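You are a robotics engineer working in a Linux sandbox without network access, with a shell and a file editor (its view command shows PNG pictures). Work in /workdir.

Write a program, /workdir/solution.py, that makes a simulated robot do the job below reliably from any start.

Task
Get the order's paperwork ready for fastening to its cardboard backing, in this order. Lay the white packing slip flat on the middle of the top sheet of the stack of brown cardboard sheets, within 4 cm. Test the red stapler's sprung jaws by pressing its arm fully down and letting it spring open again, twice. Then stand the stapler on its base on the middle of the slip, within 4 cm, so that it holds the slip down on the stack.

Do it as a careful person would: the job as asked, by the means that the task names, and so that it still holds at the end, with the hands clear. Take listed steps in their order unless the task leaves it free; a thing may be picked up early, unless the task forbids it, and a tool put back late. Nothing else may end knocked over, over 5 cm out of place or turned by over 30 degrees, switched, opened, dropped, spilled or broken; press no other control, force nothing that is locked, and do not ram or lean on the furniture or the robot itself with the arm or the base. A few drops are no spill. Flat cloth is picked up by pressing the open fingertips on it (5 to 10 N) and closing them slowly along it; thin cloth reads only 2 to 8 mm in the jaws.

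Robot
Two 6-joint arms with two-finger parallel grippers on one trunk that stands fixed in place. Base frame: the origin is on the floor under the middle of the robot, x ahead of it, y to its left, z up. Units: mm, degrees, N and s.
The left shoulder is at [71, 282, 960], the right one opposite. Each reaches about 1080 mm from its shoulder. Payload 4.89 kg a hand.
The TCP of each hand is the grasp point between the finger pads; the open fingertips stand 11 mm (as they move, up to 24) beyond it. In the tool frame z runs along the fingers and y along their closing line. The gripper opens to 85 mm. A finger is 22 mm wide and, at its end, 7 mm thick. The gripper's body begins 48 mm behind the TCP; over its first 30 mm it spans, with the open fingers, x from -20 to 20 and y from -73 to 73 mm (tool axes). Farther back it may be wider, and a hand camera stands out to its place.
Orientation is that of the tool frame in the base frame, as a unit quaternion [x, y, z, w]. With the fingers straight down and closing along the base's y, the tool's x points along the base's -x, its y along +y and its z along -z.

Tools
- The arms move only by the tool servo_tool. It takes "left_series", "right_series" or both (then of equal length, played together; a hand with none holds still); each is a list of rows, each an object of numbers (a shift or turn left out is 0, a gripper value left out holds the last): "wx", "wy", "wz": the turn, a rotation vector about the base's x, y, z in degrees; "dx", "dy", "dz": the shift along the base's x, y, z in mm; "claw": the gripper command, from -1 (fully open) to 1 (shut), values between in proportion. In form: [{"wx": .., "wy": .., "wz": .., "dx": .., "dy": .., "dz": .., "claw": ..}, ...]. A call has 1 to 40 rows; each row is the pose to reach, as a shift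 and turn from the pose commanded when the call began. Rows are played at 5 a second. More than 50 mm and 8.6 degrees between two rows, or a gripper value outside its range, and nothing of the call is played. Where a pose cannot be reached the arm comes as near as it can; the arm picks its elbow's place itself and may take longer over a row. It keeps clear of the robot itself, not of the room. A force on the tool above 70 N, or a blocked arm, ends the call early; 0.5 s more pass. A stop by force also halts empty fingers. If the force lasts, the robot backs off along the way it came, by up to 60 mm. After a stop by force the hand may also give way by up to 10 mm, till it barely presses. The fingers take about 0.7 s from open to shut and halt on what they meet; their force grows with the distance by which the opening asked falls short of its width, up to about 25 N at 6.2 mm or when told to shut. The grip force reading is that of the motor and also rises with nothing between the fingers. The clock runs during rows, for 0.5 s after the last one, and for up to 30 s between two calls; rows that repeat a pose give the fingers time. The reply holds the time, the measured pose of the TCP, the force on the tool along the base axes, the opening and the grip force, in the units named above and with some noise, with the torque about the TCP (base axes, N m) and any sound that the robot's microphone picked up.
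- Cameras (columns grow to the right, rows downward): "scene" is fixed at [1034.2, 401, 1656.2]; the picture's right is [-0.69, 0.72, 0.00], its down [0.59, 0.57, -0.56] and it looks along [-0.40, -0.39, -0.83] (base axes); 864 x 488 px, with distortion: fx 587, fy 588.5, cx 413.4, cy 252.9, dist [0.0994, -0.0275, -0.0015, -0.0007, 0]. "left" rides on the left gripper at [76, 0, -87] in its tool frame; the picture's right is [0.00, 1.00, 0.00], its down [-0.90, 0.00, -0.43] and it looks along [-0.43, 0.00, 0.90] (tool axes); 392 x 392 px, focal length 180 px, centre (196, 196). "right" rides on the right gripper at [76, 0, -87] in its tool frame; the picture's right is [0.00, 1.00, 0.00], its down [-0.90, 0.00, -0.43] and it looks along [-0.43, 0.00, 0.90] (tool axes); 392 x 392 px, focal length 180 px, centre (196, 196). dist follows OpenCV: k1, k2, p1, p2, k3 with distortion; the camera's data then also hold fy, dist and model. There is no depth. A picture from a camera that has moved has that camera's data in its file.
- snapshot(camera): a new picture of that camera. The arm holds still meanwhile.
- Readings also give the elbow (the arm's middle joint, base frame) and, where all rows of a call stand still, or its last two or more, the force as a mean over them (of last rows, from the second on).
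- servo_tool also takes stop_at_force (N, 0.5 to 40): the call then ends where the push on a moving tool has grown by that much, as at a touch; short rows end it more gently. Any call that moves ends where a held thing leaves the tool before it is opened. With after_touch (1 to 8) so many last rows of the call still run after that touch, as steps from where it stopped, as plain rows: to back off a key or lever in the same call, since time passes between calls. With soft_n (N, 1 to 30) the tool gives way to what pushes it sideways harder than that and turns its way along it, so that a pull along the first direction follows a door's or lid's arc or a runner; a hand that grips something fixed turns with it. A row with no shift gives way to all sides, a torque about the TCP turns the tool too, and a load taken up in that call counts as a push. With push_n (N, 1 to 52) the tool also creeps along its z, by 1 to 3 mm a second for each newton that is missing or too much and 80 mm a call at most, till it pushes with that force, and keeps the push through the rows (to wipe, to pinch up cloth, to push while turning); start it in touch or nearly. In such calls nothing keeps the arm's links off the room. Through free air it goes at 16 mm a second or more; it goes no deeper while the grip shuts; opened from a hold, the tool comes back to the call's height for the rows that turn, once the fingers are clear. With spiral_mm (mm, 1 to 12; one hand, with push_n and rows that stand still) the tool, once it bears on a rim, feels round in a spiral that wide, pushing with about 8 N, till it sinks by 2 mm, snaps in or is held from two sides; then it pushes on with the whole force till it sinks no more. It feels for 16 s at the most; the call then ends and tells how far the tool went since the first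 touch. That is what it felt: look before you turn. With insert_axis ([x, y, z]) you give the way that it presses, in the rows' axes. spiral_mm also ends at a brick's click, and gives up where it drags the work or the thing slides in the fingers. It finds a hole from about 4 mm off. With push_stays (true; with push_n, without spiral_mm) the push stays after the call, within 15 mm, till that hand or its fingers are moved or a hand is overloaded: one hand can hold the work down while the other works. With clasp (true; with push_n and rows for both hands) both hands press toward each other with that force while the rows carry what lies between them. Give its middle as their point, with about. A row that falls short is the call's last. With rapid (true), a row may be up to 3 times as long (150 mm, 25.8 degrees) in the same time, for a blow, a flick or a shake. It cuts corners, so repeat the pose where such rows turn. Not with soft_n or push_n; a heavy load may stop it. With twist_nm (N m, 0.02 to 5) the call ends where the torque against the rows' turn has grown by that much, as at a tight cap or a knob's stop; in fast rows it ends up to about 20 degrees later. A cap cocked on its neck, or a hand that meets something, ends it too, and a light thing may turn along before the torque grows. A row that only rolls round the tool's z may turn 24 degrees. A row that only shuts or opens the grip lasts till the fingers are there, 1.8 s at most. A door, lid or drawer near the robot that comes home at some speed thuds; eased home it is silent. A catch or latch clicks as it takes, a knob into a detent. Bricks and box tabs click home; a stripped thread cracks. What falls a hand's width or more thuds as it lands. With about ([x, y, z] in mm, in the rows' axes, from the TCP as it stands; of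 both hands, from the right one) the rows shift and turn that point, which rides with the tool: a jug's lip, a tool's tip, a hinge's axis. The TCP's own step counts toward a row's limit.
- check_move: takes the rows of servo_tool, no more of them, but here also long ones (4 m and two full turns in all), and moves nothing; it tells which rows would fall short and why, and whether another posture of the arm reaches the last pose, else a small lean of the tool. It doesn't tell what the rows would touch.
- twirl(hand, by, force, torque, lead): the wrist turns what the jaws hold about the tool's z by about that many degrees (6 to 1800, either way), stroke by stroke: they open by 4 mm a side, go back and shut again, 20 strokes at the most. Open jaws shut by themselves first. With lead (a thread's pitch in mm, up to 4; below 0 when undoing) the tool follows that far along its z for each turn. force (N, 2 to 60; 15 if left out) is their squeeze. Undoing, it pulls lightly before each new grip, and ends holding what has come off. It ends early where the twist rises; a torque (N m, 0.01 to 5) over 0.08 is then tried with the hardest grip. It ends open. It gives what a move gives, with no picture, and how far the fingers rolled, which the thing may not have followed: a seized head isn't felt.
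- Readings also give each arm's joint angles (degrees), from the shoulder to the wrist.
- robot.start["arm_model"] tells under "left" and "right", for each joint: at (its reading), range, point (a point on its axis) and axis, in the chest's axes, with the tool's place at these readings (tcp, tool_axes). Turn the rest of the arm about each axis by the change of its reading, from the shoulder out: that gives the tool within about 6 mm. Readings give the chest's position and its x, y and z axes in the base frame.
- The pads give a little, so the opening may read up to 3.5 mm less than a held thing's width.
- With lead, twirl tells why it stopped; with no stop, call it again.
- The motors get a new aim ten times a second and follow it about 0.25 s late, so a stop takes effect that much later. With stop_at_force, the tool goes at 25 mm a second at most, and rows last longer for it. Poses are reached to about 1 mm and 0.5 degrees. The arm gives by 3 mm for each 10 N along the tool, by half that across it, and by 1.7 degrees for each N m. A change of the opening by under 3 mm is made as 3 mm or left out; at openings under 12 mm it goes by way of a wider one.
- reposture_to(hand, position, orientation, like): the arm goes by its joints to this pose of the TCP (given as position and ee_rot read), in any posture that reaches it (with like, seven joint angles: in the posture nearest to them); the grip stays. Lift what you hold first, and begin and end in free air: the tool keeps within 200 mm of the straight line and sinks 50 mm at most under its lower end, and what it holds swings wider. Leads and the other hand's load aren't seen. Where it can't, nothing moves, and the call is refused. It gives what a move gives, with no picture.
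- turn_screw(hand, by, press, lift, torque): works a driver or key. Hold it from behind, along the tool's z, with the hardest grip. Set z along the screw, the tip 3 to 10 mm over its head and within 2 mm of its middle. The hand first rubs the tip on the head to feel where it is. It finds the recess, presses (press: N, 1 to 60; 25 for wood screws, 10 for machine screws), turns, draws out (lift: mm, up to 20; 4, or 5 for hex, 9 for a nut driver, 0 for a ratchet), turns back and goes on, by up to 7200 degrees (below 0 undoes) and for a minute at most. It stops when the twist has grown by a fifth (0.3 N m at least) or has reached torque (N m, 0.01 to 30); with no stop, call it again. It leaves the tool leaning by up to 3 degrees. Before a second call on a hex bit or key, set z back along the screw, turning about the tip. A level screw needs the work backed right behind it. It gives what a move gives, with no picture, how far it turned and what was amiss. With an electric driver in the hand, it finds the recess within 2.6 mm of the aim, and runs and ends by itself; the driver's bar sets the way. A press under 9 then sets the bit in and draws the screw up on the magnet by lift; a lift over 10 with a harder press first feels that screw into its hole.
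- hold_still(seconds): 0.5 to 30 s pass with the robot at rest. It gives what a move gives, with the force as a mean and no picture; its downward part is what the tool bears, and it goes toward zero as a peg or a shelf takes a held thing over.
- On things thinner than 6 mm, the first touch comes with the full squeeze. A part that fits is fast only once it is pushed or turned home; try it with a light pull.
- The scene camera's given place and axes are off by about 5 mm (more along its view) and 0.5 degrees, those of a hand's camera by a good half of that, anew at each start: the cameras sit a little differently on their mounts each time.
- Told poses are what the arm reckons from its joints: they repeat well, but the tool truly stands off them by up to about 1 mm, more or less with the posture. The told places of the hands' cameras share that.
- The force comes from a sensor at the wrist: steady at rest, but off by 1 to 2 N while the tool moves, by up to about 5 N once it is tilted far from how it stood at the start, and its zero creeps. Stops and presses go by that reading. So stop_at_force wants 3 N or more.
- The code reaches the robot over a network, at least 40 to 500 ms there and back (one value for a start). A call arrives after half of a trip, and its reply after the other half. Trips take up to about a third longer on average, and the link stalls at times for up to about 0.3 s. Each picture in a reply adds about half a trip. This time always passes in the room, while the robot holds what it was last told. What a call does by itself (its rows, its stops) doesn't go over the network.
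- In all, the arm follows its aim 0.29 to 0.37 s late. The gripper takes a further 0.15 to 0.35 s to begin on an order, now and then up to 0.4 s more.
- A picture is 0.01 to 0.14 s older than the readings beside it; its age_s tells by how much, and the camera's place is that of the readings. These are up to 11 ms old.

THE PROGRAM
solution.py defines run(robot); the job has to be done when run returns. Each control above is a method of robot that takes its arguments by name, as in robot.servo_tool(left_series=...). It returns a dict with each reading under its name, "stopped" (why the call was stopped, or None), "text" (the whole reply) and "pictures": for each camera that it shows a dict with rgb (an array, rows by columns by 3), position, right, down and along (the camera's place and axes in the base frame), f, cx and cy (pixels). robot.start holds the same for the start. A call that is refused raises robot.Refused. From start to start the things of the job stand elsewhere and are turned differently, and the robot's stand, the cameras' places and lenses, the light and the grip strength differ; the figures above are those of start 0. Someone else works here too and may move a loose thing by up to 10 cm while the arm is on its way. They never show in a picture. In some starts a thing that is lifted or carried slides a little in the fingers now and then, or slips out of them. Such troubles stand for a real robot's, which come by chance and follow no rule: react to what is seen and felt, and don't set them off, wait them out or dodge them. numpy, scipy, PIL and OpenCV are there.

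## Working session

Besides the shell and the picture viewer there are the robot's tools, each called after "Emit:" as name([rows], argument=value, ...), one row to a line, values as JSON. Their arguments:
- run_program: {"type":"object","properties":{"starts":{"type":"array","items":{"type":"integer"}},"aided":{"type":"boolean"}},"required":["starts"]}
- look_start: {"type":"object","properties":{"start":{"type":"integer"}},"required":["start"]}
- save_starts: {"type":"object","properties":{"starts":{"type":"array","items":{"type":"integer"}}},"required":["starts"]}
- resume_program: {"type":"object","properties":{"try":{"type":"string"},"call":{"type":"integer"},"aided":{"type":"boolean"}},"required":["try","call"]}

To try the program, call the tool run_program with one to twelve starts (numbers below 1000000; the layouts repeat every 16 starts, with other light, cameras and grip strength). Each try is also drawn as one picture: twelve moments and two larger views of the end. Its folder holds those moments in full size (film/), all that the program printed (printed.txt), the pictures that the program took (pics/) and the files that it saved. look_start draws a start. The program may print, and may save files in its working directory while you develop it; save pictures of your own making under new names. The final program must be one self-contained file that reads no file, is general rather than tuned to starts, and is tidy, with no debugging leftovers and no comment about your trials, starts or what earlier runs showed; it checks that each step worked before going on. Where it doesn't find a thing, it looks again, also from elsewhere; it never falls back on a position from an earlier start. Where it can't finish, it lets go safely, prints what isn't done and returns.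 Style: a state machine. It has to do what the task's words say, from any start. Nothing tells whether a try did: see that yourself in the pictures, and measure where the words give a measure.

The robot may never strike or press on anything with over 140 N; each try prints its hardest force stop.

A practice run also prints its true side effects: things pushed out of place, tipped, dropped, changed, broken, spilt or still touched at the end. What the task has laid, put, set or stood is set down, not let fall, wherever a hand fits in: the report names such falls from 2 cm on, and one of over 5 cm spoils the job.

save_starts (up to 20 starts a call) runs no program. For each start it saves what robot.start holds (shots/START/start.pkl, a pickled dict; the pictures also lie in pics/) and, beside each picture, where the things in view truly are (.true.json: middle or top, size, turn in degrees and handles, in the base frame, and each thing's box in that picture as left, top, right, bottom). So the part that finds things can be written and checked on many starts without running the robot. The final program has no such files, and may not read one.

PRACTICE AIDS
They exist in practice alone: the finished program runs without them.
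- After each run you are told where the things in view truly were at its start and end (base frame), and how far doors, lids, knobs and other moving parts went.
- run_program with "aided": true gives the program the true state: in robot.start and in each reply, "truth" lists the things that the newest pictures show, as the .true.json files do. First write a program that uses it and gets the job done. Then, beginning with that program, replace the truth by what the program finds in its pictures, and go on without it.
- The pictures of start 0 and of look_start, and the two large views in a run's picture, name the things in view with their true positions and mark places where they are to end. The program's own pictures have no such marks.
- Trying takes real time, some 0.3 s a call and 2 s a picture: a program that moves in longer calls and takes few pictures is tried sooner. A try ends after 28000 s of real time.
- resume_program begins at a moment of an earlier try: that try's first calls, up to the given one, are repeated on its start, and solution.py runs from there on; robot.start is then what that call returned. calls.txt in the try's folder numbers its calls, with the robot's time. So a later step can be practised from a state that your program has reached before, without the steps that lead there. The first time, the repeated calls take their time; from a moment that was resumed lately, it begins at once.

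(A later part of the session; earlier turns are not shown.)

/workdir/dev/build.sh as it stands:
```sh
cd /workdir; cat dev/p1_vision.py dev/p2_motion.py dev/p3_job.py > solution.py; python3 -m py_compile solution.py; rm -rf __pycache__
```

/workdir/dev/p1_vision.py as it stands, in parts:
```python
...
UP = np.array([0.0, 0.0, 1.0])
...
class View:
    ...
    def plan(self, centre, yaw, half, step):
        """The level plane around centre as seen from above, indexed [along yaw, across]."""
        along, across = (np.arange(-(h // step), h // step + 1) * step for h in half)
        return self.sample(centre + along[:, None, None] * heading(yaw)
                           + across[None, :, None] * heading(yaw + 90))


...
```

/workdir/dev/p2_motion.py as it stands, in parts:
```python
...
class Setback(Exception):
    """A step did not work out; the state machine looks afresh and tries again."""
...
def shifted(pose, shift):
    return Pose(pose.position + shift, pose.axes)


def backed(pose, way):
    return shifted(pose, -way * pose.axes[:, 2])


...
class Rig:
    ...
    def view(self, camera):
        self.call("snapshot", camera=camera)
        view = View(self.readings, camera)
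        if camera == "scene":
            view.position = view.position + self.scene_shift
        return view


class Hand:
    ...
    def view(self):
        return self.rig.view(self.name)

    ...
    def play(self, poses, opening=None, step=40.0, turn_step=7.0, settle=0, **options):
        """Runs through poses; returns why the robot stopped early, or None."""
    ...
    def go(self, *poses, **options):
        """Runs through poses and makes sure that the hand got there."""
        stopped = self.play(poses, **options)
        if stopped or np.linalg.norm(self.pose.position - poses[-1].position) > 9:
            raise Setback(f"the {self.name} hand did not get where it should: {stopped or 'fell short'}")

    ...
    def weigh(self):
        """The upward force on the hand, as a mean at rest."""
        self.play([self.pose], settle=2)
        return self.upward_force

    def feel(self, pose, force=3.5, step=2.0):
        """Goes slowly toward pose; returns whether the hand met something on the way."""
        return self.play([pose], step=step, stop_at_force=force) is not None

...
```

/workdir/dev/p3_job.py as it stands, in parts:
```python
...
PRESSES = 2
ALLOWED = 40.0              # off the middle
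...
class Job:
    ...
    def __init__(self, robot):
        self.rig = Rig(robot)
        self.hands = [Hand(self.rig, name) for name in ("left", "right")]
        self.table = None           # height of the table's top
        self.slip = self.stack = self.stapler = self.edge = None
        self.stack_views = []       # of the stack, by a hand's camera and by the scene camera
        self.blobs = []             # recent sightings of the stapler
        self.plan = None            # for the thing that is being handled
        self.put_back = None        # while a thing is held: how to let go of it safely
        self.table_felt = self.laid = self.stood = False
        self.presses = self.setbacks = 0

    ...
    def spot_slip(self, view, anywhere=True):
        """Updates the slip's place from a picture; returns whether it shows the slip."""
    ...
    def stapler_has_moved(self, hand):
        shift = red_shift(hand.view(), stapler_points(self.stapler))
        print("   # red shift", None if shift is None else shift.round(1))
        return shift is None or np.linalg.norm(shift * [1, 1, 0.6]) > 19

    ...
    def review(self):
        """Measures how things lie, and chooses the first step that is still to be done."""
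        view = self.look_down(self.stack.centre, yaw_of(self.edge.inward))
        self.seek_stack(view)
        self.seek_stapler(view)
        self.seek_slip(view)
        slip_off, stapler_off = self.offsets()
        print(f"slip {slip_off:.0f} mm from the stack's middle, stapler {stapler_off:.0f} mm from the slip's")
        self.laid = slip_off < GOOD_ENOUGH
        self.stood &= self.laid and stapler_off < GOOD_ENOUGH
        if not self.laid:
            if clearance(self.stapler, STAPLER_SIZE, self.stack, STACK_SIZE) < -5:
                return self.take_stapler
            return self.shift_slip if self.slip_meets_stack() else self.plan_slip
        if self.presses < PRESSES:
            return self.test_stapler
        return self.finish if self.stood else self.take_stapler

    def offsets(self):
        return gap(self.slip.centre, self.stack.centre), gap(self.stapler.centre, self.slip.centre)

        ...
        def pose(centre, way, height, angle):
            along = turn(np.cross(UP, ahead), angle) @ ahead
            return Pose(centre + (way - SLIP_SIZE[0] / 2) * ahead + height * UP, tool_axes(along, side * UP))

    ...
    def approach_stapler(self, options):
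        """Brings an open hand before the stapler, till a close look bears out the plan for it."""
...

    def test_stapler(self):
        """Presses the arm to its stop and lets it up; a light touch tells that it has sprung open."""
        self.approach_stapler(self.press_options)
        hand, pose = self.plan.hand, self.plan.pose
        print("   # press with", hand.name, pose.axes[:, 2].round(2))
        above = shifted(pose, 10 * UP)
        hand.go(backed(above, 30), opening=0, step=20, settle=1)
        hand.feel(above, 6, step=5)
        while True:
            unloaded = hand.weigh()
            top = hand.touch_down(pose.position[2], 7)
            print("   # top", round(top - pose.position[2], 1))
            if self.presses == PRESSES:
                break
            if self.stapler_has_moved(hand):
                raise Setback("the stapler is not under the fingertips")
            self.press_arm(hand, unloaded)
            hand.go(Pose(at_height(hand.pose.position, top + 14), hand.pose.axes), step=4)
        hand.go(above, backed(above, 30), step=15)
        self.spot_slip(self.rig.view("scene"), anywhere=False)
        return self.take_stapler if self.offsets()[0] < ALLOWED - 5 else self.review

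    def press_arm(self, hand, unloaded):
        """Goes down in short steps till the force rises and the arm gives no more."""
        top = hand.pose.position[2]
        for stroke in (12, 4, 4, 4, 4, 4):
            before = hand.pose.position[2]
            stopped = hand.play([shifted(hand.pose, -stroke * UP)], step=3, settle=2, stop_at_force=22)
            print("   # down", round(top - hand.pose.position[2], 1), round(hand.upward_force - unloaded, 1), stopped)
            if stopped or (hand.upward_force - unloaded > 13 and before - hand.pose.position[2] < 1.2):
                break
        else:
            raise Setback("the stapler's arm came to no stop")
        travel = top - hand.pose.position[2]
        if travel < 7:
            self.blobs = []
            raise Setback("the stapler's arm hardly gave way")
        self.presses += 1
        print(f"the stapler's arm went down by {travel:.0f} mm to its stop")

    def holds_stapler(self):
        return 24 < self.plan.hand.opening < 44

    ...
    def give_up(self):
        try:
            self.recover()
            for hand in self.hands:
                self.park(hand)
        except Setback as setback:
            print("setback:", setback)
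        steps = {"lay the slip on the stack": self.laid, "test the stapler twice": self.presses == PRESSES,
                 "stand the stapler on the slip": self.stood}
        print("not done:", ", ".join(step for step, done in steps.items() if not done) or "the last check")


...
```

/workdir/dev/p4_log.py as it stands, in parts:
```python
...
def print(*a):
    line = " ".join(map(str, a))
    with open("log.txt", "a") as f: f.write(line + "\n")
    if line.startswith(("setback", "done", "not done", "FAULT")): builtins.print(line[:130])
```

```bash
cd /workdir && cat dev/p1_vision.py
```

```text
"""Lay the packing slip on the cardboard stack, test the stapler twice, stand it on the slip.

Units are mm, degrees, N and s; all places are in the robot's base frame.
"""
import copy
import itertools
from collections import namedtuple

import cv2
import numpy as np
from scipy.optimize import least_squares
from scipy.spatial.transform import Rotation

UP = np.array([0.0, 0.0, 1.0])

# The things of the job.
SLIP_SIZE = np.array([148.0, 105.0])
STACK_SIZE = np.array([280.0, 200.0])
STACK_HEIGHT = 10.0
STAPLER_SIZE = np.array([150.0, 38.0])
ARM_HEIGHT = 47.0       # of the middle of the stapler's arm
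# Sections of the stapler's open red arm: way ahead of the middle, half width, bottom, top.
ARM_SECTIONS = np.array([[-73.5, 10.2, 30.9, 44.2], [-69.3, 15.8, 30.4, 45.8],
                         [-35.4, 17.2, 33.8, 53.2], [0.0, 17.0, 37.2, 59.0],
                         [35.6, 17.2, 44.0, 59.9], [60.8, 15.2, 49.0, 58.1],
                         [66.1, 6.7, 47.2, 54.2]])

Thing = namedtuple("Thing", "centre yaw")     # centre of a sheet's face or the stapler's sole
Edge = namedtuple("Edge", "point inward")     # the table's edge


# ---------------------------------------------------------------- geometry

def heading(yaw):
    return np.array([np.cos(np.radians(yaw)), np.sin(np.radians(yaw)), 0.0])


def yaw_of(vector):
    return float(np.degrees(np.arctan2(vector[1], vector[0])))


def wrap(angle, period=360.0):
    return (angle + period / 2) % period - period / 2


def turn(axis, angle):
    return Rotation.from_rotvec(np.asarray(axis) * np.radians(angle)).as_matrix()


def gap(a, b):
    """Level distance of two places."""
    return float(np.hypot(a[0] - b[0], a[1] - b[1]))


def at_height(point, z):
    return np.array([point[0], point[1], z], float)


def corners(thing, size):
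    signs = np.array([[1, 1, 0], [1, -1, 0], [-1, -1, 0], [-1, 1, 0]])
    return thing.centre + (signs * np.append(size, 0) / 2) @ turn(UP, thing.yaw).T


def outside(thing, size, points):
    """How far points lie outside a rectangle; below 0 inside."""
    local = (np.asarray(points) - thing.centre) @ turn(UP, thing.yaw)
    return (np.abs(local[..., :2]) - size / 2).max(-1)


def clearance(a, a_size, b, b_size):
    """Room between two rectangles; below 0 where they overlap."""
    room = []
    for one, size, other in ((a, a_size, corners(b, b_size)), (b, b_size, corners(a, a_size))):
        local = ((other - one.centre) @ turn(UP, one.yaw))[:, :2]
        room += [*(local.min(0) - size / 2), *(-local.max(0) - size / 2)]
    return max(room)


def fingertip(opening):
    """How far the fingertips stand beyond the TCP; they swing on 57 mm links."""
    return np.sqrt(57.2 ** 2 - (opening / 2 - 5.0) ** 2) - 32.8


# ---------------------------------------------------------------- seeing

class View:
    """A picture with its camera. Pixels that show the camera's own hand are not used."""

    def __init__(self, reply, camera):
        picture = reply["pictures"][camera]
        self.camera = camera
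        self.rgb = np.asarray(picture["rgb"], np.float32)
        self.position = np.asarray(picture["position"], float)
        self.axes = np.array([picture["right"], picture["down"], picture["along"]], float)
        self.focal = np.array([picture["f"], picture.get("fy", picture["f"])])
        self.middle = np.array([picture["cx"], picture["cy"]]) - 0.5
        self.dist = picture.get("dist")
        self.free = np.ones(self.rgb.shape[:2], np.uint8)
        if camera != "scene":
            self.hide_hand(reply)

    def hide_hand(self, reply):
        place = np.asarray(reply[self.camera + "_position"], float)
        axes = Rotation.from_quat(reply[self.camera + "_ee_rot"]).as_matrix()
        opening = float(np.clip(reply[self.camera + "_opening"], 0, 85))
        half, tip = opening / 2, fingertip(opening)
        finger = [(13, half - 2, tip + 2), (13, half + 10, tip + 2), (14, half - 2, tip - 55),
                  (15, half + 18, tip - 40)]
        links = [(17, half + 28, tip - 44), (21, half, tip - 48), (21, 78, -55), (21, 10, -85),
                 (21, 78, -85)]
        parts = [[(sx * x, side * y, z) for x, y, z in part for sx in (1, -1)]
                 for part in (finger, links) for side in (1, -1)]
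        parts.append([(x, y, z) for x in (-30, 30) for y in (-40, 40) for z in (-58, -85)])
        for part in parts:
            self.free[self.silhouette(place + np.array(part) @ axes.T)] = 0

    def without(self, points):
        """This picture without the pixels that a body around points covers."""
        view = copy.copy(self)
        view.free = self.free * ~self.silhouette(points)
        return view

    def silhouette(self, points):
        pixels = np.clip(self.project(points)[0], -9999, 9999).round().astype(np.int32)
        return cv2.fillConvexPoly(np.zeros_like(self.free), cv2.convexHull(pixels), 1) > 0

    def project(self, points):
        local = (points - self.position) @ self.axes.T
        depth = np.maximum(local[..., 2], 1.0)
        x, y = local[..., 0] / depth, local[..., 1] / depth
        valid = local[..., 2] > 1.0
        if self.dist is not None:
            k1, k2, p1, p2, k3 = self.dist
            r2 = np.minimum(x * x + y * y, 1.5)
            valid &= r2 < 1.5
            gain = 1 + r2 * (k1 + r2 * (k2 + r2 * k3))
            x, y = (x * gain + 2 * p1 * x * y + p2 * (r2 + 2 * x * x),
                    y * gain + p1 * (r2 + 2 * y * y) + 2 * p2 * x * y)
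        return np.stack([x, y], -1) * self.focal + self.middle, valid

    def on_plane(self, pixels, z):
        """Where the rays through pixels meet the level plane at z."""
        flat = ((np.asarray(pixels, float) - self.middle) / self.focal).reshape(-1, 1, 2)
        if self.dist is not None:
            flat = cv2.undistortPoints(flat, np.eye(3), np.asarray(self.dist, float))
        rays = np.insert(flat[:, 0], 2, 1.0, axis=1) @ self.axes
        return self.position + rays * ((z - self.position[2]) / np.minimum(rays[:, 2:], -1e-3))

    def levelled(self, point, z):
        """The place at height z that this camera sees in line with point."""
        return self.position + (point - self.position) * (z - self.position[2]) / (point[2] - self.position[2])

    def sample(self, points):
        """Colours at a grid of places, and which of them this picture shows."""
        pixels, valid = self.project(points)
        pixels = np.where(valid[..., None], np.clip(pixels, -9, 9999), -9).astype(np.float32)
        rgb = cv2.remap(self.rgb, pixels, None, cv2.INTER_LINEAR, borderMode=cv2.BORDER_REPLICATE)
        return rgb, cv2.remap(self.free, pixels, None, cv2.INTER_NEAREST) > 0

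    def plan(self, centre, yaw, half, step):
        """The level plane around centre as seen from above, indexed [along yaw, across]."""
        along, across = (np.arange(-(h // step), h // step + 1) * step for h in half)
        return self.sample(centre + along[:, None, None] * heading(yaw)
                           + across[None, :, None] * heading(yaw + 90))


def whiteness(rgb):
    return np.log(rgb.min(-1) + 15)


def warmth(rgb):
    return np.log((rgb[..., 0] + 15) / (rgb[..., 2] + 15))


def redness(rgb):
    red, green, blue = np.moveaxis(rgb, -1, 0)
    return red - np.maximum(green, blue) - 2 * np.abs(green - blue)


class SheetFinder:
    """Finds a level rectangle of known size that stands out in one colour channel."""

    CONTRAST = 0.2

    def __init__(self, size, thickness, channel, has_colour):
        self.size, self.thickness = size, thickness
        self.channel, self.has_colour = channel, has_colour

    def without_print(self, rgb, step):
        width = int(7 / step) // 2 * 2 + 1
        return cv2.morphologyEx(self.channel(rgb), cv2.MORPH_CLOSE, np.ones((width, width)))

    def guesses(self, view, near, radius, step=3.0):
        """The few poses around near whose four sides have the most contrast."""
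        half = radius + self.size.max() * 0.7
        rgb, seen = view.plan(near, 0, (half, half), step)
        image, middle = self.without_print(rgb, step), len(rgb) // 2
        long, short = (int(round(s / 2 / step)) for s in self.size)
        found = []
        for yaw in np.arange(0, 180, 4.0):
            warp = cv2.getRotationMatrix2D((middle, middle), -yaw, 1)
            turned = cv2.warpAffine(image, warp, image.shape)
            shown = cv2.warpAffine(seen.astype(np.float32), warp, image.shape) > 0.99
            score = 0
            for axis, way, span in ((0, long, (2 * short, 1)), (1, short, (1, 2 * long))):
                rise = (np.roll(turned, -2, axis) - np.roll(turned, 2, axis)) / self.CONTRAST
                rise = np.clip(rise, -1, 1) * (np.roll(shown, -2, axis) & np.roll(shown, 2, axis))
                rise = cv2.blur(rise, span)
                score = score + np.roll(rise, way, axis) - np.roll(rise, -way, axis)
            cell = np.unravel_index(score.argmax(), score.shape)
            centre = near + turn(UP, yaw) @ np.append(np.array(cell) - middle, 0) * step
            found.append((score.max() / 4, Thing(centre, yaw)))
        found.sort(key=lambda item: -item[0])
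        return [thing for score, thing in found[:5] if score > 0.4]

    def rim_points(self, view, guess, reach):
        """Rows of (side's axis, side's sign, way along the side, offset of the rim, contrast)."""
        rgb, seen = view.plan(guess.centre, guess.yaw, self.size / 2 + reach + 6, 1.0)
        image, coloured = self.without_print(rgb, 1.0), self.has_colour(rgb)
        eye = (view.position - guess.centre) @ turn(UP, guess.yaw)
        rows = []
        for axis, sign in itertools.product((0, 1), (1, -1)):
            flank = max(sign * eye[axis] - self.size[axis] / 2, 0) * self.thickness / (eye[2] + self.thickness)
            side, shown, inner = (np.moveaxis(a, axis, 0)[::sign] for a in (image, seen, coloured))
            first = len(side) // 2 + int(self.size[axis] / 2) - reach - 3
            length = self.size[1 - axis]
            for way in np.arange(-length / 2 + 8, length / 2 - 7, 6.0):
                column = side.shape[1] // 2 + int(round(way))
                window = np.s_[first:first + 2 * reach + 7, column - 3:column + 4]
                if shown[window].all():
                    profile = np.exp(side[window].mean(1))
                    fall = profile[:-4] - profile[4:]
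                    i = 1 + int(fall[1:-1].argmax())
                    bend = min(fall[i - 1] - 2 * fall[i] + fall[i + 1], -1e-6)
                    peak = i + np.clip((fall[i - 1] - fall[i + 1]) / (2 * bend), -0.5, 0.5)
                    offset = first + 2 + peak - len(side) // 2 - self.size[axis] / 2 - flank
                    contrast = np.log(profile[max(i - 1, 0)] / profile[min(i + 5, len(profile) - 1)])
                    own = inner[first + i - 8:first + i + 1, column - 3:column + 4].mean() > 0.25
                    rows.append((axis, sign, way, offset, contrast * own))
        return np.array(rows).reshape(-1, 5)

    def fit(self, view, guess, free_height=False):
        """The pose near guess that fits the rim, with the share of the rim that bears it out."""
        for reach in (14, 7, 5):
            axis, sign, way, offset, contrast = self.rim_points(view, guess, reach).T
            sharp = contrast > 0.4 * self.CONTRAST
            if min((sharp & (axis == 0)).sum(), (sharp & (axis == 1)).sum()) < 5:
                return None, 0.0
            half = np.where(axis == 0, *self.size) / 2
            terms = np.stack([sign * (axis == 0), sign * (axis == 1),
                              sign * way * (2 * axis - 1) / 50, half / 50 * free_height], 1)
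            weight = sharp * 1.0
            for scale in (8, 6, 4, 3, 2, 1.5, 1.5):
                shift = np.linalg.solve((terms.T * weight) @ terms + 0.01 * np.eye(4),
                                        (terms.T * weight) @ offset)
                miss = offset - terms @ shift
                weight = sharp / (1 + (miss / scale) ** 2) ** 2
            centre = guess.centre + turn(UP, guess.yaw) @ np.append(shift[:2], 0)
            centre = view.position + (centre - view.position) / (1 + shift[3] / 50)
            guess = Thing(centre, guess.yaw + np.degrees(shift[2] / 50))
        agree = sharp & (np.abs(miss) < 2 + 0.01 * self.size[0])
        rgb, seen = view.plan(guess.centre, guess.yaw, self.size / 2 - 5, 3.0)
        if (agree.mean() < 0.55 or min(agree[axis == 0].sum(), agree[axis == 1].sum()) < 5
                or not seen.any() or self.has_colour(rgb[seen]).mean() < 0.4):
            return None, 0.0
        return guess, agree.sum() * 6.0 / (2 * self.size.sum() - 48)

    def find(self, view, near, radius, free_height=False):
        fits = [self.fit(view, guess, free_height) for guess in self.guesses(view, near, radius)]
        thing, share = max(fits, key=lambda item: item[1], default=(None, 0.0))
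        return (thing, share) if share > 0.5 else (None, 0.0)

    def follow(self, view, last):
        """The sheet where it was last seen, or else near there."""
        thing, share = self.fit(view, last)
        if share < 0.6:
            found, found_share = self.find(view, last.centre, 150)
            thing = found if found_share > share else thing if share > 0.3 else None
        return thing


SLIP = SheetFinder(SLIP_SIZE, 0.0, whiteness, lambda rgb: (rgb.min(-1) > 65) & (np.abs(warmth(rgb)) < 0.27))
STACK = SheetFinder(STACK_SIZE, STACK_HEIGHT, warmth, lambda rgb: warmth(rgb) > 0.25)


def find_edge(view, slip, stack, known=None):
    """The table's edge between the slip and the robot: a long straight step near the slip."""
    step = 2.0
    rgb, seen = view.plan(slip.centre, 0, (480, 480), step)
    cells = np.moveaxis(np.indices(seen.shape) - len(seen) // 2, 0, -1)
    points = slip.centre + np.insert(cells * step, 2, 0, axis=-1)
    seen &= (outside(slip, SLIP_SIZE, points) > 4) & (outside(stack, STACK_SIZE, points) > 15)
    image = cv2.GaussianBlur(np.dstack([np.log(rgb[..., 0] + 15), 2.5 * warmth(rgb)]), (0, 0), 1.2)
    slopes = np.stack(np.gradient(image, axis=(0, 1)), -1)
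    stronger = np.linalg.norm(slopes, axis=-1).argmax(-1)
    slope = np.where(stronger[..., None] == 0, slopes[:, :, 0], slopes[:, :, 1])
    fixed = (slope * 1000).astype(np.int16)
    rim = cv2.Canny(fixed[..., 1].copy(), fixed[..., 0].copy(), 35, 60, L2gradient=True) > 0
    rim &= cv2.erode(seen.astype(np.uint8), np.ones((7, 7))) > 0
    points, facing = points[rim], np.degrees(np.arctan2(slope[rim][:, 1], slope[rim][:, 0]))

    best, merit = None, -np.inf
    middle, spread = (yaw_of(slip.centre), 75) if known is None else (yaw_of(known.inward), 4)
    for yaw in middle + np.arange(-spread, spread, 0.5):
        inward = heading(yaw)
        along = points[np.abs(wrap(facing - yaw, 180)) < 12]
        inside = (slip.centre - along) @ inward
        levels = np.arange(2.0, slip.centre @ inward - 175, step)
        if known is not None:
            levels = levels[np.abs(levels - (slip.centre - known.point) @ known.inward) < 25]
        members = np.abs(inside - levels[:, None]) < 2.5
        length = members.sum(1) * step
        score = np.where(length > 130, length - 1.5 * levels, -np.inf)
        if len(score) and score.max() > merit:
            best, merit = along[members[score.argmax()]], score.max()
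    if best is None:
        return None
    point = best.mean(0)
    normal = np.cross(UP, np.linalg.svd(best - point, full_matrices=False)[2][0])
    return Edge(point, normal * np.sign(normal @ point))


ARM_POINTS = np.array([(x, side * share * half, z) for x, half, bottom, top in ARM_SECTIONS
                       for share, z in ((1, bottom), (1, top - 7), (0.8, top - 2.5), (0.4, top))
                       for side in (1, -1)])
COMPASS = np.array([heading(yaw)[:2] for yaw in np.arange(0, 360, 7.5)])
Blob = namedtuple("Blob", "view extent whole guess")


def red_parts(view):
    smooth = cv2.GaussianBlur(view.rgb, (0, 0), 0.6)
    red = redness(smooth)
    return smooth, red, (red > 12) & (red > 0.22 * smooth[..., 0])


def red_blobs(view, z):
    """Red patches of about the size of the stapler's arm, with their extent in each direction."""
    smooth, red, mask = red_parts(view)
    count, labels = cv2.connectedComponents(mask.astype(np.uint8))
    inner = cv2.erode(view.free, np.ones((5, 5)), borderValue=0)
    blobs = []
    for label in 1 + np.flatnonzero(np.bincount(labels.ravel(), minlength=count)[1:] > 60):
        patch = labels == label
        around = cv2.dilate(patch.astype(np.uint8), np.ones((5, 5)))
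        r, g, b = smooth[around > 0].T
        if np.mean((r > 1.7 * g) & (g - b > 0.24 * (r - b))) > 0.15:      # orange
            continue
        fine = cv2.resize(red * around, None, fx=3, fy=3) > 0.42 * np.median(red[patch])
        outlines = cv2.findContours(fine.astype(np.uint8), cv2.RETR_EXTERNAL, cv2.CHAIN_APPROX_NONE)[0]
        outline = (max(outlines, key=len)[:, 0] - 1) / 3
        places = view.on_plane(outline, z + ARM_HEIGHT)[:, :2].astype(np.float32)
        centre, size, angle = cv2.minAreaRect(places)
        if 70 < max(size) < 230 and 18 < min(size) < 90:
            reach = outline @ COMPASS.T
            columns, rows = np.maximum(outline[reach.argmax(0)].round().astype(int), 0).T
            guess = Thing(at_height(centre, z), angle + 90 * (size[1] > size[0]))
            whole = inner[rows, columns] > 0
            if whole.mean() > 0.5:
                blobs.append(Blob(view, reach.max(0), whole, guess))
    return blobs


def fit_stapler(blobs):
    """The upright stapler that explains blobs of several views, and its misfit in pixels.

    The last blob gives the place; the others help to tell one end from the other.
    """
    guess = blobs[-1].guess

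    def misses(values):
        points = guess.centre + values[:3] + ARM_POINTS @ turn(UP, values[3]).T
        result = [values[2:3] * 0.7]
        for blob in blobs:
            miss = (blob.view.project(points)[0] @ COMPASS.T).max(0) - blob.extent
            miss = np.where(blob.whole, miss, np.minimum(miss, 0))
            if blob is not blobs[-1]:
                miss -= COMPASS @ np.clip(miss @ COMPASS * 2 / len(COMPASS), -12, 12)
            result.append(miss)
        return np.concatenate(result)

    best = min((least_squares(misses, [0, 0, 0, guess.yaw + flip], loss="soft_l1", max_nfev=40)
                for flip in (0, 180)), key=lambda result: result.cost)
    return Thing(guess.centre + best.x[:3], wrap(best.x[3])), float(np.sqrt(np.mean(best.fun ** 2)))


def stapler_points(stapler, points=ARM_POINTS):
    return stapler.centre + points @ turn(UP, stapler.yaw).T


def stapler_outline(stapler):
    """Points that enclose the whole stapler with a margin."""
    base = np.array([(x, y, z) for x in (-80, 80) for y in (-23, 23) for z in (0, 10)])
    return stapler_points(stapler, np.vstack([base, ARM_POINTS * [1.1, 1.3, 1.05]]))


def red_shift(view, points):
    """The shift that lays a body around points best on the red in a close picture; None if none does."""
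    free = view.free > 0
    around = cv2.dilate(view.silhouette(points).astype(np.uint8), np.ones((101, 101))) > 0
    red = red_parts(view)[2] & around & free

    def overlap(shift):
        expected = view.silhouette(points + shift) & free
        return np.count_nonzero(red & expected) / max(np.count_nonzero(red | expected), 1)

    best = np.zeros(3)
    ways = [np.array(way) @ view.axes for way in itertools.product((0, 1, -1), repeat=3)]
    for step in (12, 12, 12, 6, 6, 3, 3, 1.5):
        best = max((best + step * way for way in ways), key=overlap)
    return best if overlap(best) > 0.5 else None
```

```bash
cd /workdir && python - <<'EOF'
import re
p='dev/p3_job.py'
s=open(p).read()
a=s.index('    def test_stapler(self):')
b=s.index('    def holds_stapler(self):')
new='''    def test_stapler(self):
        """Presses the arm to its stop and lets it up; a light touch tells that it has sprung open."""
        self.approach_stapler(self.press_options)
        hand, top = self.plan.hand, self.plan.pose
        print("   # press with", hand.name, top.axes[:, 2].round(2))
        above = shifted(top, 10 * UP)
        hand.go(backed(above, 30), opening=0, step=20, settle=1)
        hand.feel(above, 6, step=5)
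        while not self.tested:
            unloaded = hand.weigh()
            hand.play([shifted(top, -7 * UP)], step=3, settle=3, stop_at_force=12)
            print("   # top", round(hand.pose.position[2] - top.position[2], 1), round(hand.upward_force - unloaded, 1))
            if not 1.2 < hand.upward_force - unloaded < 8 or self.stapler_has_moved(hand):
                raise Setback("the stapler's arm is not up under the fingertips")
            if self.presses < PRESSES:
                self.press_arm(hand, top, unloaded)
                hand.play([above], step=4)      # only takes the load off, as the arm of the robot has given
            else:
                self.tested = True
            hand.go(above, step=6)
        hand.go(backed(above, 30), step=15)
        self.spot_slip(self.rig.view("scene"), anywhere=False)
        return self.take_stapler if self.offsets()[0] < ALLOWED - 5 else self.review

    def press_arm(self, hand, top, unloaded):
        """Goes down in short steps till the force rises and the stapler's arm gives no more."""
        for stroke in (9, 4, 4, 4, 4, 4):
            before = hand.pose.position[2]
            stopped = hand.play([shifted(hand.pose, -stroke * UP)], step=3, settle=2, stop_at_force=22)
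            print("   # down", round(top.position[2] - hand.pose.position[2], 1), round(hand.upward_force - unloaded, 1), stopped)
            if stopped or (hand.upward_force - unloaded > 13 and before - hand.pose.position[2] < 1.2):
                break
        else:
            raise Setback("the stapler's arm came to no stop")
        travel = top.position[2] - hand.pose.position[2]
        if travel < 8:
            self.blobs = []
            raise Setback("the stapler's arm hardly gave way")
        self.presses += 1
        print(f"the stapler's arm went down by {travel:.0f} mm to its stop")

'''
s=s[:a]+new+s[b:]
s=s.replace("self.table_felt = self.laid = self.stood = False","self.table_felt = self.laid = self.tested = self.stood = False")
s=s.replace("        if self.presses < PRESSES:\n            return self.test_stapler","        if not self.tested:\n            return self.test_stapler")
s=s.replace('"test the stapler twice": self.presses == PRESSES,','"test the stapler twice": self.tested,')
open(p,'w').write(s)
EOF
cat dev/p4_log.py dev/devbuild.sh; sh dev/devbuild.sh
```

```text
import builtins
def print(*a):
    line = " ".join(map(str, a))
    with open("log.txt", "a") as f: f.write(line + "\n")
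    if line.startswith(("setback", "done", "not done", "FAULT")): builtins.print(line[:130])
# dev build: prints go to log.txt in the try's folder; extra files (fault injection) may be appended
cd /workdir; sh dev/build.sh; cat dev/p4_log.py "$@" >> solution.py
```

Emit:
run_program(starts=[0,2,3,4,7,11,12,13])

```text
start 0: the program ran to its end; ended at 189 s after 143 calls; force stops 0; side effects: none; picture: runs/014_start0/film.png
truly, at the start (base frame, mm): packing slip middle [438.0, 198.0, 750.0], turned 45.0 degrees; cardboard sheet middle [750.0, 170.0, 757.0], turned -45.0 degrees; stapler arm middle [924.0, -60.0, 791.0], turned to -0.0 degrees (shut 0.0, open 9.0); stapler middle [925.0, -61.0, 766.0], turned 116.0 degrees; cardboard sheet middle [750.0, 170.0, 752.0], turned -45.0 degrees; spent tape roll middle [851.0, 496.0, 769.0], turned 22.0 degrees
truly, at the end (base frame, mm): packing slip middle [749.0, 176.0, 760.0], turned 44.0 degrees; cardboard sheet middle [750.0, 170.0, 757.0], turned -45.0 degrees; stapler arm middle [752.0, 181.0, 801.0], turned to -0.0 degrees (shut 0.0, open 9.0); stapler middle [751.0, 180.0, 776.0], turned 44.0 degrees
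truly, parts that move: stapler arm turns from 0 (shut) to 9 (open) degrees: -0 at the start, -0 to 9 on the way, -0 at the end; tape dispenser guard turns from 10 (shut) to 80 (open) degrees: 0 at the start, 0 to 0 on the way, 0 at the end; order carton back flap turns from 0 (shut) to 125 (open) degrees: 104 at the start, 104 to 104 on the way, 104 at the end; order carton left flap turns from 0 (shut) to 125 (open) degrees: 97 at the start, 97 to 97 on the way, 97 at the end; order carton right flap turns from 0 (shut) to 125 (open) degrees: 110 at the start, 110 to 110 on the way, 110 at the end; order carton front flap turns from 0 (shut) to 125 (open) degrees: 100 at the start, 100 to 100 on the way, 100 at the end
done: the slip lies on the stack, and the tested stapler stands on it

start 2: the program ran to its end; ended at 179 s after 118 calls; force stops 0; side effects: none; picture: runs/014_start2/film.png
truly, at the start (base frame, mm): packing slip middle [474.0, 92.0, 750.0], turned 45.0 degrees; cardboard sheet middle [785.0, 64.0, 757.0], turned -45.0 degrees; stapler arm middle [953.0, -123.0, 791.0], turned to -0.0 degrees (shut 0.0, open 9.0); stapler middle [954.0, -123.0, 766.0], turned 146.0 degrees; spent tape roll middle [886.0, 390.0, 769.0], turned 23.0 degrees; tape dispenser guard middle [880.0, 446.0, 776.0], turned to 0.0 degrees (shut 10.0, open 80.0); tape dispenser middle [917.0, 423.0, 775.0], turned -45.0 degrees; cardboard sheet middle [785.0, 64.0, 752.0], turned -45.0 degrees; new tape roll middle [1024.0, 268.0, 767.0], turned -37.0 degrees
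truly, at the end (base frame, mm): packing slip middle [783.0, 70.0, 760.0], turned 45.0 degrees; cardboard sheet middle [785.0, 64.0, 757.0], turned -45.0 degrees; stapler arm middle [780.0, 70.0, 801.0], turned to -0.0 degrees (shut 0.0, open 9.0); stapler middle [781.0, 71.0, 776.0], turned -135.0 degrees
truly, parts that move: stapler arm turns from 0 (shut) to 9 (open) degrees: -0 at the start, -0 to 9 on the way, -0 at the end; tape dispenser guard turns from 10 (shut) to 80 (open) degrees: 0 at the start, 0 to 0 on the way, 0 at the end; order carton back flap turns from 0 (shut) to 125 (open) degrees: 104 at the start, 104 to 104 on the way, 104 at the end; order carton left flap turns from 0 (shut) to 125 (open) degrees: 97 at the start, 97 to 97 on the way, 97 at the end; order carton right flap turns from 0 (shut) to 125 (open) degrees: 110 at the start, 110 to 110 on the way, 110 at the end; order carton front flap turns from 0 (shut) to 125 (open) degrees: 100 at the start, 100 to 100 on the way, 100 at the end
done: the slip lies on the stack, and the tested stapler stands on it

start 3: the program ran to its end; ended at 199 s after 153 calls; force stops 0; side effects: none; picture: runs/014_start3/film.png
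truly, at the start (base frame, mm): packing slip middle [438.0, 57.0, 750.0], turned 45.0 degrees; cardboard sheet middle [750.0, 29.0, 757.0], turned -45.0 degrees; stapler arm middle [942.0, -188.0, 791.0], turned to -0.0 degrees (shut 0.0, open 9.0); stapler middle [942.0, -186.0, 766.0], turned -83.0 degrees; cardboard sheet middle [750.0, 29.0, 752.0], turned -45.0 degrees; spent tape roll middle [851.0, 354.0, 769.0], turned 23.0 degrees; tape dispenser guard middle [845.0, 411.0, 776.0], turned to 0.0 degrees (shut 10.0, open 80.0); tape dispenser middle [882.0, 387.0, 775.0], turned -45.0 degrees; new tape roll middle [989.0, 232.0, 767.0], turned -37.0 degrees; tape dispenser roller middle [916.0, 413.0, 775.0], turned to -0.0 degrees (shut 0.0, open 360.0)
truly, at the end (base frame, mm): packing slip middle [753.0, 33.0, 760.0], turned 45.0 degrees; cardboard sheet middle [750.0, 29.0, 757.0], turned -45.0 degrees; stapler arm middle [747.0, 37.0, 801.0], turned to -0.0 degrees (shut 0.0, open 9.0); stapler middle [748.0, 38.0, 776.0], turned -135.0 degrees
truly, parts that move: stapler arm turns from 0 (shut) to 9 (open) degrees: -0 at the start, -0 to 9 on the way, -0 at the end; tape dispenser guard turns from 10 (shut) to 80 (open) degrees: 0 at the start, 0 to 0 on the way, 0 at the end; tape dispenser roller turns from 0 (shut) to 360 (open) degrees: -0 at the start, -0 to -0 on the way, -0 at the end
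done: the slip lies on the stack, and the tested stapler stands on it

start 4: the program ran to its end; ended at 244 s after 168 calls; force stops 0; side effects: none; picture: runs/014_start4/film.png
truly, at the start (base frame, mm): packing slip middle [438.0, 127.0, 750.0], turned 45.0 degrees; cardboard sheet middle [750.0, 99.0, 757.0], turned -45.0 degrees; stapler arm middle [932.0, -118.0, 791.0], turned to -0.0 degrees (shut 0.0, open 9.0); stapler middle [933.0, -117.0, 766.0], turned -100.0 degrees; cardboard sheet middle [750.0, 99.0, 752.0], turned -45.0 degrees; spent tape roll middle [851.0, 425.0, 769.0], turned 22.0 degrees; tape dispenser guard middle [845.0, 481.0, 776.0], turned to 0.0 degrees (shut 10.0, open 80.0)
truly, at the end (base frame, mm): packing slip middle [751.0, 95.0, 760.0], turned 45.0 degrees; cardboard sheet middle [750.0, 99.0, 757.0], turned -45.0 degrees; stapler arm middle [749.0, 94.0, 801.0], turned to -0.0 degrees (shut 0.0, open 9.0); stapler middle [750.0, 95.0, 776.0], turned -136.0 degrees
truly, parts that move: stapler arm turns from 0 (shut) to 9 (open) degrees: -0 at the start, -0 to 9 on the way, -0 at the end; tape dispenser guard turns from 10 (shut) to 80 (open) degrees: 0 at the start, 0 to 0 on the way, 0 at the end; tape dispenser roller turns from 0 (shut) to 360 (open) degrees: -0 at the start, -0 to -0 on the way, -0 at the end
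setback: the left hand did not get where it should: fell short
setback: the stapler's arm is not up under the fingertips
done: the slip lies on the stack, and the tested stapler stands on it

start 7: the program ran to its end; ended at 208 s after 115 calls; force stops 0; side effects: none; picture: runs/014_start7/film.png
truly, at the start (base frame, mm): packing slip middle [474.0, 163.0, 750.0], turned 45.0 degrees; cardboard sheet middle [785.0, 134.0, 757.0], turned -45.0 degrees; stapler arm middle [953.0, -68.0, 791.0], turned to -0.0 degrees (shut 0.0, open 9.0); stapler middle [952.0, -67.0, 766.0], turned -47.0 degrees; cardboard sheet middle [785.0, 134.0, 752.0], turned -45.0 degrees
truly, at the end (base frame, mm): packing slip middle [785.0, 140.0, 760.0], turned 45.0 degrees; cardboard sheet middle [785.0, 134.0, 757.0], turned -45.0 degrees; stapler arm middle [785.0, 136.0, 801.0], turned to -0.0 degrees (shut 0.0, open 9.0); stapler middle [786.0, 137.0, 776.0], turned -135.0 degrees
truly, parts that move: stapler arm turns from 0 (shut) to 9 (open) degrees: -0 at the start, -0 to 9 on the way, -0 at the end; tape dispenser guard turns from 10 (shut) to 80 (open) degrees: 0 at the start, 0 to 0 on the way, 0 at the end; order carton back flap turns from 0 (shut) to 125 (open) degrees: 104 at the start, 104 to 104 on the way, 104 at the end; order carton left flap turns from 0 (shut) to 125 (open) degrees: 97 at the start, 97 to 97 on the way, 97 at the end; order carton right flap turns from 0 (shut) to 125 (open) degrees: 110 at the start, 110 to 110 on the way, 110 at the end; tape dispenser roller turns from 0 (shut) to 360 (open) degrees: -0 at the start, -0 to -0 on the way, -0 at the end
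done: the slip lies on the stack, and the tested stapler stands on it

start 11: the program ran to its end; ended at 209 s after 173 calls; force stops 0; side effects: none; picture: runs/014_start11/film.png
truly, at the start (base frame, mm): packing slip middle [438.0, 57.0, 750.0], turned 45.0 degrees; cardboard sheet middle [750.0, 28.0, 757.0], turned -45.0 degrees; stapler arm middle [917.0, -173.0, 791.0], turned to -0.0 degrees (shut 0.0, open 9.0); stapler middle [917.0, -175.0, 766.0], turned 104.0 degrees; cardboard sheet middle [750.0, 28.0, 752.0], turned -45.0 degrees
truly, at the end (base frame, mm): packing slip middle [753.0, 31.0, 760.0], turned 45.0 degrees; cardboard sheet middle [750.0, 28.0, 757.0], turned -45.0 degrees; stapler arm middle [759.0, 37.0, 801.0], turned to -0.0 degrees (shut 0.0, open 9.0); stapler middle [758.0, 36.0, 776.0], turned 45.0 degrees
truly, parts that move: stapler arm turns from 0 (shut) to 9 (open) degrees: -0 at the start, -0 to 9 on the way, -0 at the end; tape dispenser guard turns from 10 (shut) to 80 (open) degrees: 0 at the start, 0 to 0 on the way, 0 at the end; tape dispenser roller turns from 0 (shut) to 360 (open) degrees: -0 at the start, -0 to -0 on the way, -0 at the end
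done: the slip lies on the stack, and the tested stapler stands on it

start 12: the program ran to its end; ended at 140 s after 102 calls; force stops 0; side effects: none; picture: runs/014_start12/film.png
truly, at the start (base frame, mm): packing slip middle [438.0, 127.0, 750.0], turned 45.0 degrees; cardboard sheet middle [749.0, 99.0, 757.0], turned -45.0 degrees; stapler arm middle [943.0, -66.0, 791.0], turned to -0.0 degrees (shut 0.0, open 9.0); stapler middle [944.0, -67.0, 766.0], turned 164.0 degrees; cardboard sheet middle [749.0, 99.0, 752.0], turned -45.0 degrees; spent tape roll middle [851.0, 425.0, 769.0], turned 23.0 degrees; tape dispenser guard middle [845.0, 481.0, 776.0], turned to 0.0 degrees (shut 10.0, open 80.0)
truly, at the end (base frame, mm): packing slip middle [751.0, 101.0, 760.0], turned 45.0 degrees; cardboard sheet middle [750.0, 99.0, 757.0], turned -45.0 degrees; stapler arm middle [758.0, 101.0, 801.0], turned to -0.0 degrees (shut 0.0, open 9.0); stapler middle [759.0, 102.0, 776.0], turned -135.0 degrees
truly, parts that move: stapler arm turns from 0 (shut) to 9 (open) degrees: -0 at the start, -0 to 9 on the way, -0 at the end; tape dispenser guard turns from 10 (shut) to 80 (open) degrees: 0 at the start, 0 to 0 on the way, 0 at the end; order carton back flap turns from 0 (shut) to 125 (open) degrees: 104 at the start, 104 to 104 on the way, 104 at the end; order carton right flap turns from 0 (shut) to 125 (open) degrees: 110 at the start, 110 to 110 on the way, 110 at the end; order carton left flap turns from 0 (shut) to 125 (open) degrees: 97 at the start, 97 to 97 on the way, 97 at the end
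done: the slip lies on the stack, and the tested stapler stands on it

start 13: the program ran to its end; ended at 180 s after 154 calls; force stops 0; side effects: none; picture: runs/014_start13/film.png
truly, at the start (base frame, mm): packing slip middle [438.0, 57.0, 750.0], turned 45.0 degrees; cardboard sheet middle [750.0, 29.0, 757.0], turned -45.0 degrees; stapler arm middle [1002.0, -179.0, 791.0], turned to -0.0 degrees (shut 0.0, open 9.0); stapler middle [1003.0, -178.0, 766.0], turned -119.0 degrees; cardboard sheet middle [750.0, 29.0, 752.0], turned -45.0 degrees
truly, at the end (base frame, mm): packing slip middle [749.0, 28.0, 760.0], turned 45.0 degrees; cardboard sheet middle [750.0, 29.0, 757.0], turned -45.0 degrees; stapler arm middle [749.0, 23.0, 801.0], turned to -0.0 degrees (shut 0.0, open 9.0); stapler middle [750.0, 24.0, 776.0], turned -136.0 degrees
truly, parts that move: stapler arm turns from 0 (shut) to 9 (open) degrees: -0 at the start, -0 to 9 on the way, -0 at the end; tape dispenser guard turns from 10 (shut) to 80 (open) degrees: 0 at the start, 0 to 0 on the way, 0 at the end; tape dispenser roller turns from 0 (shut) to 360 (open) degrees: -0 at the start, -0 to -0 on the way, -0 at the end
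done: the slip lies on the stack, and the tested stapler stands on it
```

```bash
cd /workdir && cut -c1-160 runs/014_start4/log.txt; for s in 0 2 3 7 11 12 13; do grep -E "# top|went down" runs/014_start$s/log.txt | sed 's/the stapler.s arm went down by//; s/to its stop//' | tr '\n' '|'; echo; done
```

```text
   0.0 s  survey
   # table 755.8 None [0. 0. 0.]
   # table 757.0 [749.3 106.7 767. ] [-14.    6.8   0. ]
   # stapler scene [ 942.  -114.3  754.2] [ 943.4 -115.5  757. ] 80.0 misfit 0.55 size 107 whole 1.0
  11.3 s  plan_slip
   # plan left 28 160 [504. -26. 757.] 45.2
  11.3 s  slide_slip
   # slide [432.7 127.1 757. ] 45.1 [ -58.3 -158.7    0. ] 45.2
   # close [ 0.6 -0.5  0. ]
   # table 750.1 [751.  110.2 760.1] [-6.6  4.1  0. ]
   # slide [468.9  47.  750.1] 45.6 [-36.9 -76.6   0. ] 45.2
   # close [ 0.7 -1.1  0. ]
   # slide [487.9 -15.1 750.1] 45.9 [ -6.  -19.4   0. ] 45.1
   # close [ 0.3 -0.7  0. ]
   # slide [495.6 -30.1 750.1] 44.5 [-0.8 -3.3  0. ] 45.0
  64.5 s  take_slip
setback: the left hand did not get where it should: fell short
  70.6 s  recover
  71.9 s  review
   # stapler scene [ 933.5 -108.6  750.1] [ 933.5 -108.6  750.1] 80.0 misfit 0.4 size 106 whole 1.0
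slip 280 mm from the stack's middle, stapler 446 mm from the slip's
  76.7 s  plan_slip
   # plan left 28 40 [522. -58. 750.] 45.0
  76.7 s  slide_slip
   # slide [497.1 -28.8 750.1] 44.6 [ -2.9 -38.5   0. ] 45.1
   # close [ 0.5 -3.3  0. ]
   # slide [516.9 -53.6 750.1] 44.5 [ 0.5 -6.9  0. ] 45.1
  95.3 s  take_slip
   # close [9.1 4.4 0. ]
   # wedge 8.8 [1.0, 0.5, 6.9]
   # lifted 0.4 30.3
 110.0 s  lay_slip
   # hover 0.4 False [745.8  94.7 760.1] [0. 0. 0.]
   # lay touch -1.0
 130.9 s  review
   # stapler left [ 931.  -114.3  750.4] [ 931.3 -114.4  750.1] 81.6 misfit 0.35 size 120 whole 0.52
slip 2 mm from the stack's middle, stapler 279 mm from the slip's
 135.6 s  test_stapler
   # stapler right [ 930.3 -111.2  748.2] [ 930.  -113.1  750.1] 80.5 misfit 0.39 size 108 whole 1.0
   # stapler right [900.7 434.2 750.9] [900.7 437.4 750.1] -112.4 misfit 1.49 size 25 whole 0.98
   # press with right [ 0.07  0.4  -0.91]
   # top -5.8 3.0
   # red shift [ -0.6 -12.6  -3.2]
   # down 14.0 4.2 None
   # down 15.4 7.7 None
   # down 15.5 15.0 None
the stapler's arm went down by 16 mm to its stop
   # top -5.8 3.5
   # red shift [ -1.6 -18.8  -3.7]
setback: the stapler's arm is not up under the fingertips
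 169.1 s  recover
 171.8 s  review
   # stapler scene [ 933.3 -109.   750. ] [ 933.4 -109.1  750.1] 79.9 misfit 0.4 size 106 whole 1.0
slip 4 mm from the stack's middle, stapler 276 mm from the slip's
 174.8 s  test_stapler
   # stapler right [ 930.6 -111.7  748.7] [ 930.4 -113.1  750.1] 80.5 misfit 0.39 size 111 whole 1.0
   # stapler right [910.7 467.5 749.3] [910.7 463.8 750.1] 81.3 misfit 1.53 size 22 whole 1.0
   # press with right [ 0.07  0.4  -0.91]
   # top -6.2 2.8
   # red shift [ 1.  -3.1 -3.4]
   # down 14.1 4.1 None
   # down 15.7 8.0 None
   # down 15.8 14.0 None
the stapler's arm went down by 16 mm to its stop
   # top -5.5 3.5
   # red shift [ -0.3 -10.5  -3. ]
 205.9 s  take_stapler
   # stapler right [ 930.7 -113.4  748.8] [ 930.6 -114.2  750.1] 80.1 misfit 0.39 size 119 whole 1.0
   # grip with right [ 0.02  0.14 -0.99] roll -0.0 spin -36
   # red shift [ 0.1  0.8 -1.3]
   # gripped 35.2 [0.4, 0.2, 0.3]
 215.9 s  carry_stapler
   # carry 35.2 [0.7, 0.4, -2.8] [-0.1 -0.8  1.3]
   # carry 35.2 [0.8, 0.3, -2.5] [-0.1 -0.8  1.2]
   # carry 35.2 [0.4, 0.5, -2.5] [0. 0. 0.]
   # carry 35.2 [1.0, 0.6, -2.7] [-1.2 -1.2  2.5]
   # down -0.6 4.5
 236.3 s  review
   # stapler right [750.9  97.9 759.1] [750.5  97.6 760.1] 44.7 misfit 0.28 size 92 whole 1.0
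slip 4 mm from the stack's middle, stapler 1 mm from the slip's
 237.8 s  finish
   # stapler scene [751.1 106.3 757.7] [753.1 104.4 760.1] 45.1 misfit 0.49 size 81 whole 1.0
   # last [True, True, True] [8. 2.]
done: the slip lies on the stack, and the tested stapler stands on it
   # top -5.8 3.0| 15 mm |   # top -5.6 3.3| 15 mm |   # top -5.7 3.3|
   # top -5.8 2.6| 15 mm |   # top -5.4 3.0| 15 mm |   # top -6.1 3.4|
   # top -4.8 3.0| 14 mm |   # top -5.7 4.0| 14 mm |   # top -5.4 4.4|
   # top -5.7 2.9| 16 mm |   # top -5.6 3.3| 16 mm |   # top -6.0 3.1|
   # top -5.7 3.1| 14 mm |   # top -5.4 3.8| 14 mm |   # top -4.5 3.6|
   # top -5.7 2.2| 15 mm |   # top -5.6 2.6| 15 mm |   # top -6.1 3.8|
   # top -5.8 2.6| 16 mm |   # top -5.5 3.1| 15 mm |   # top -5.4 2.6|
```

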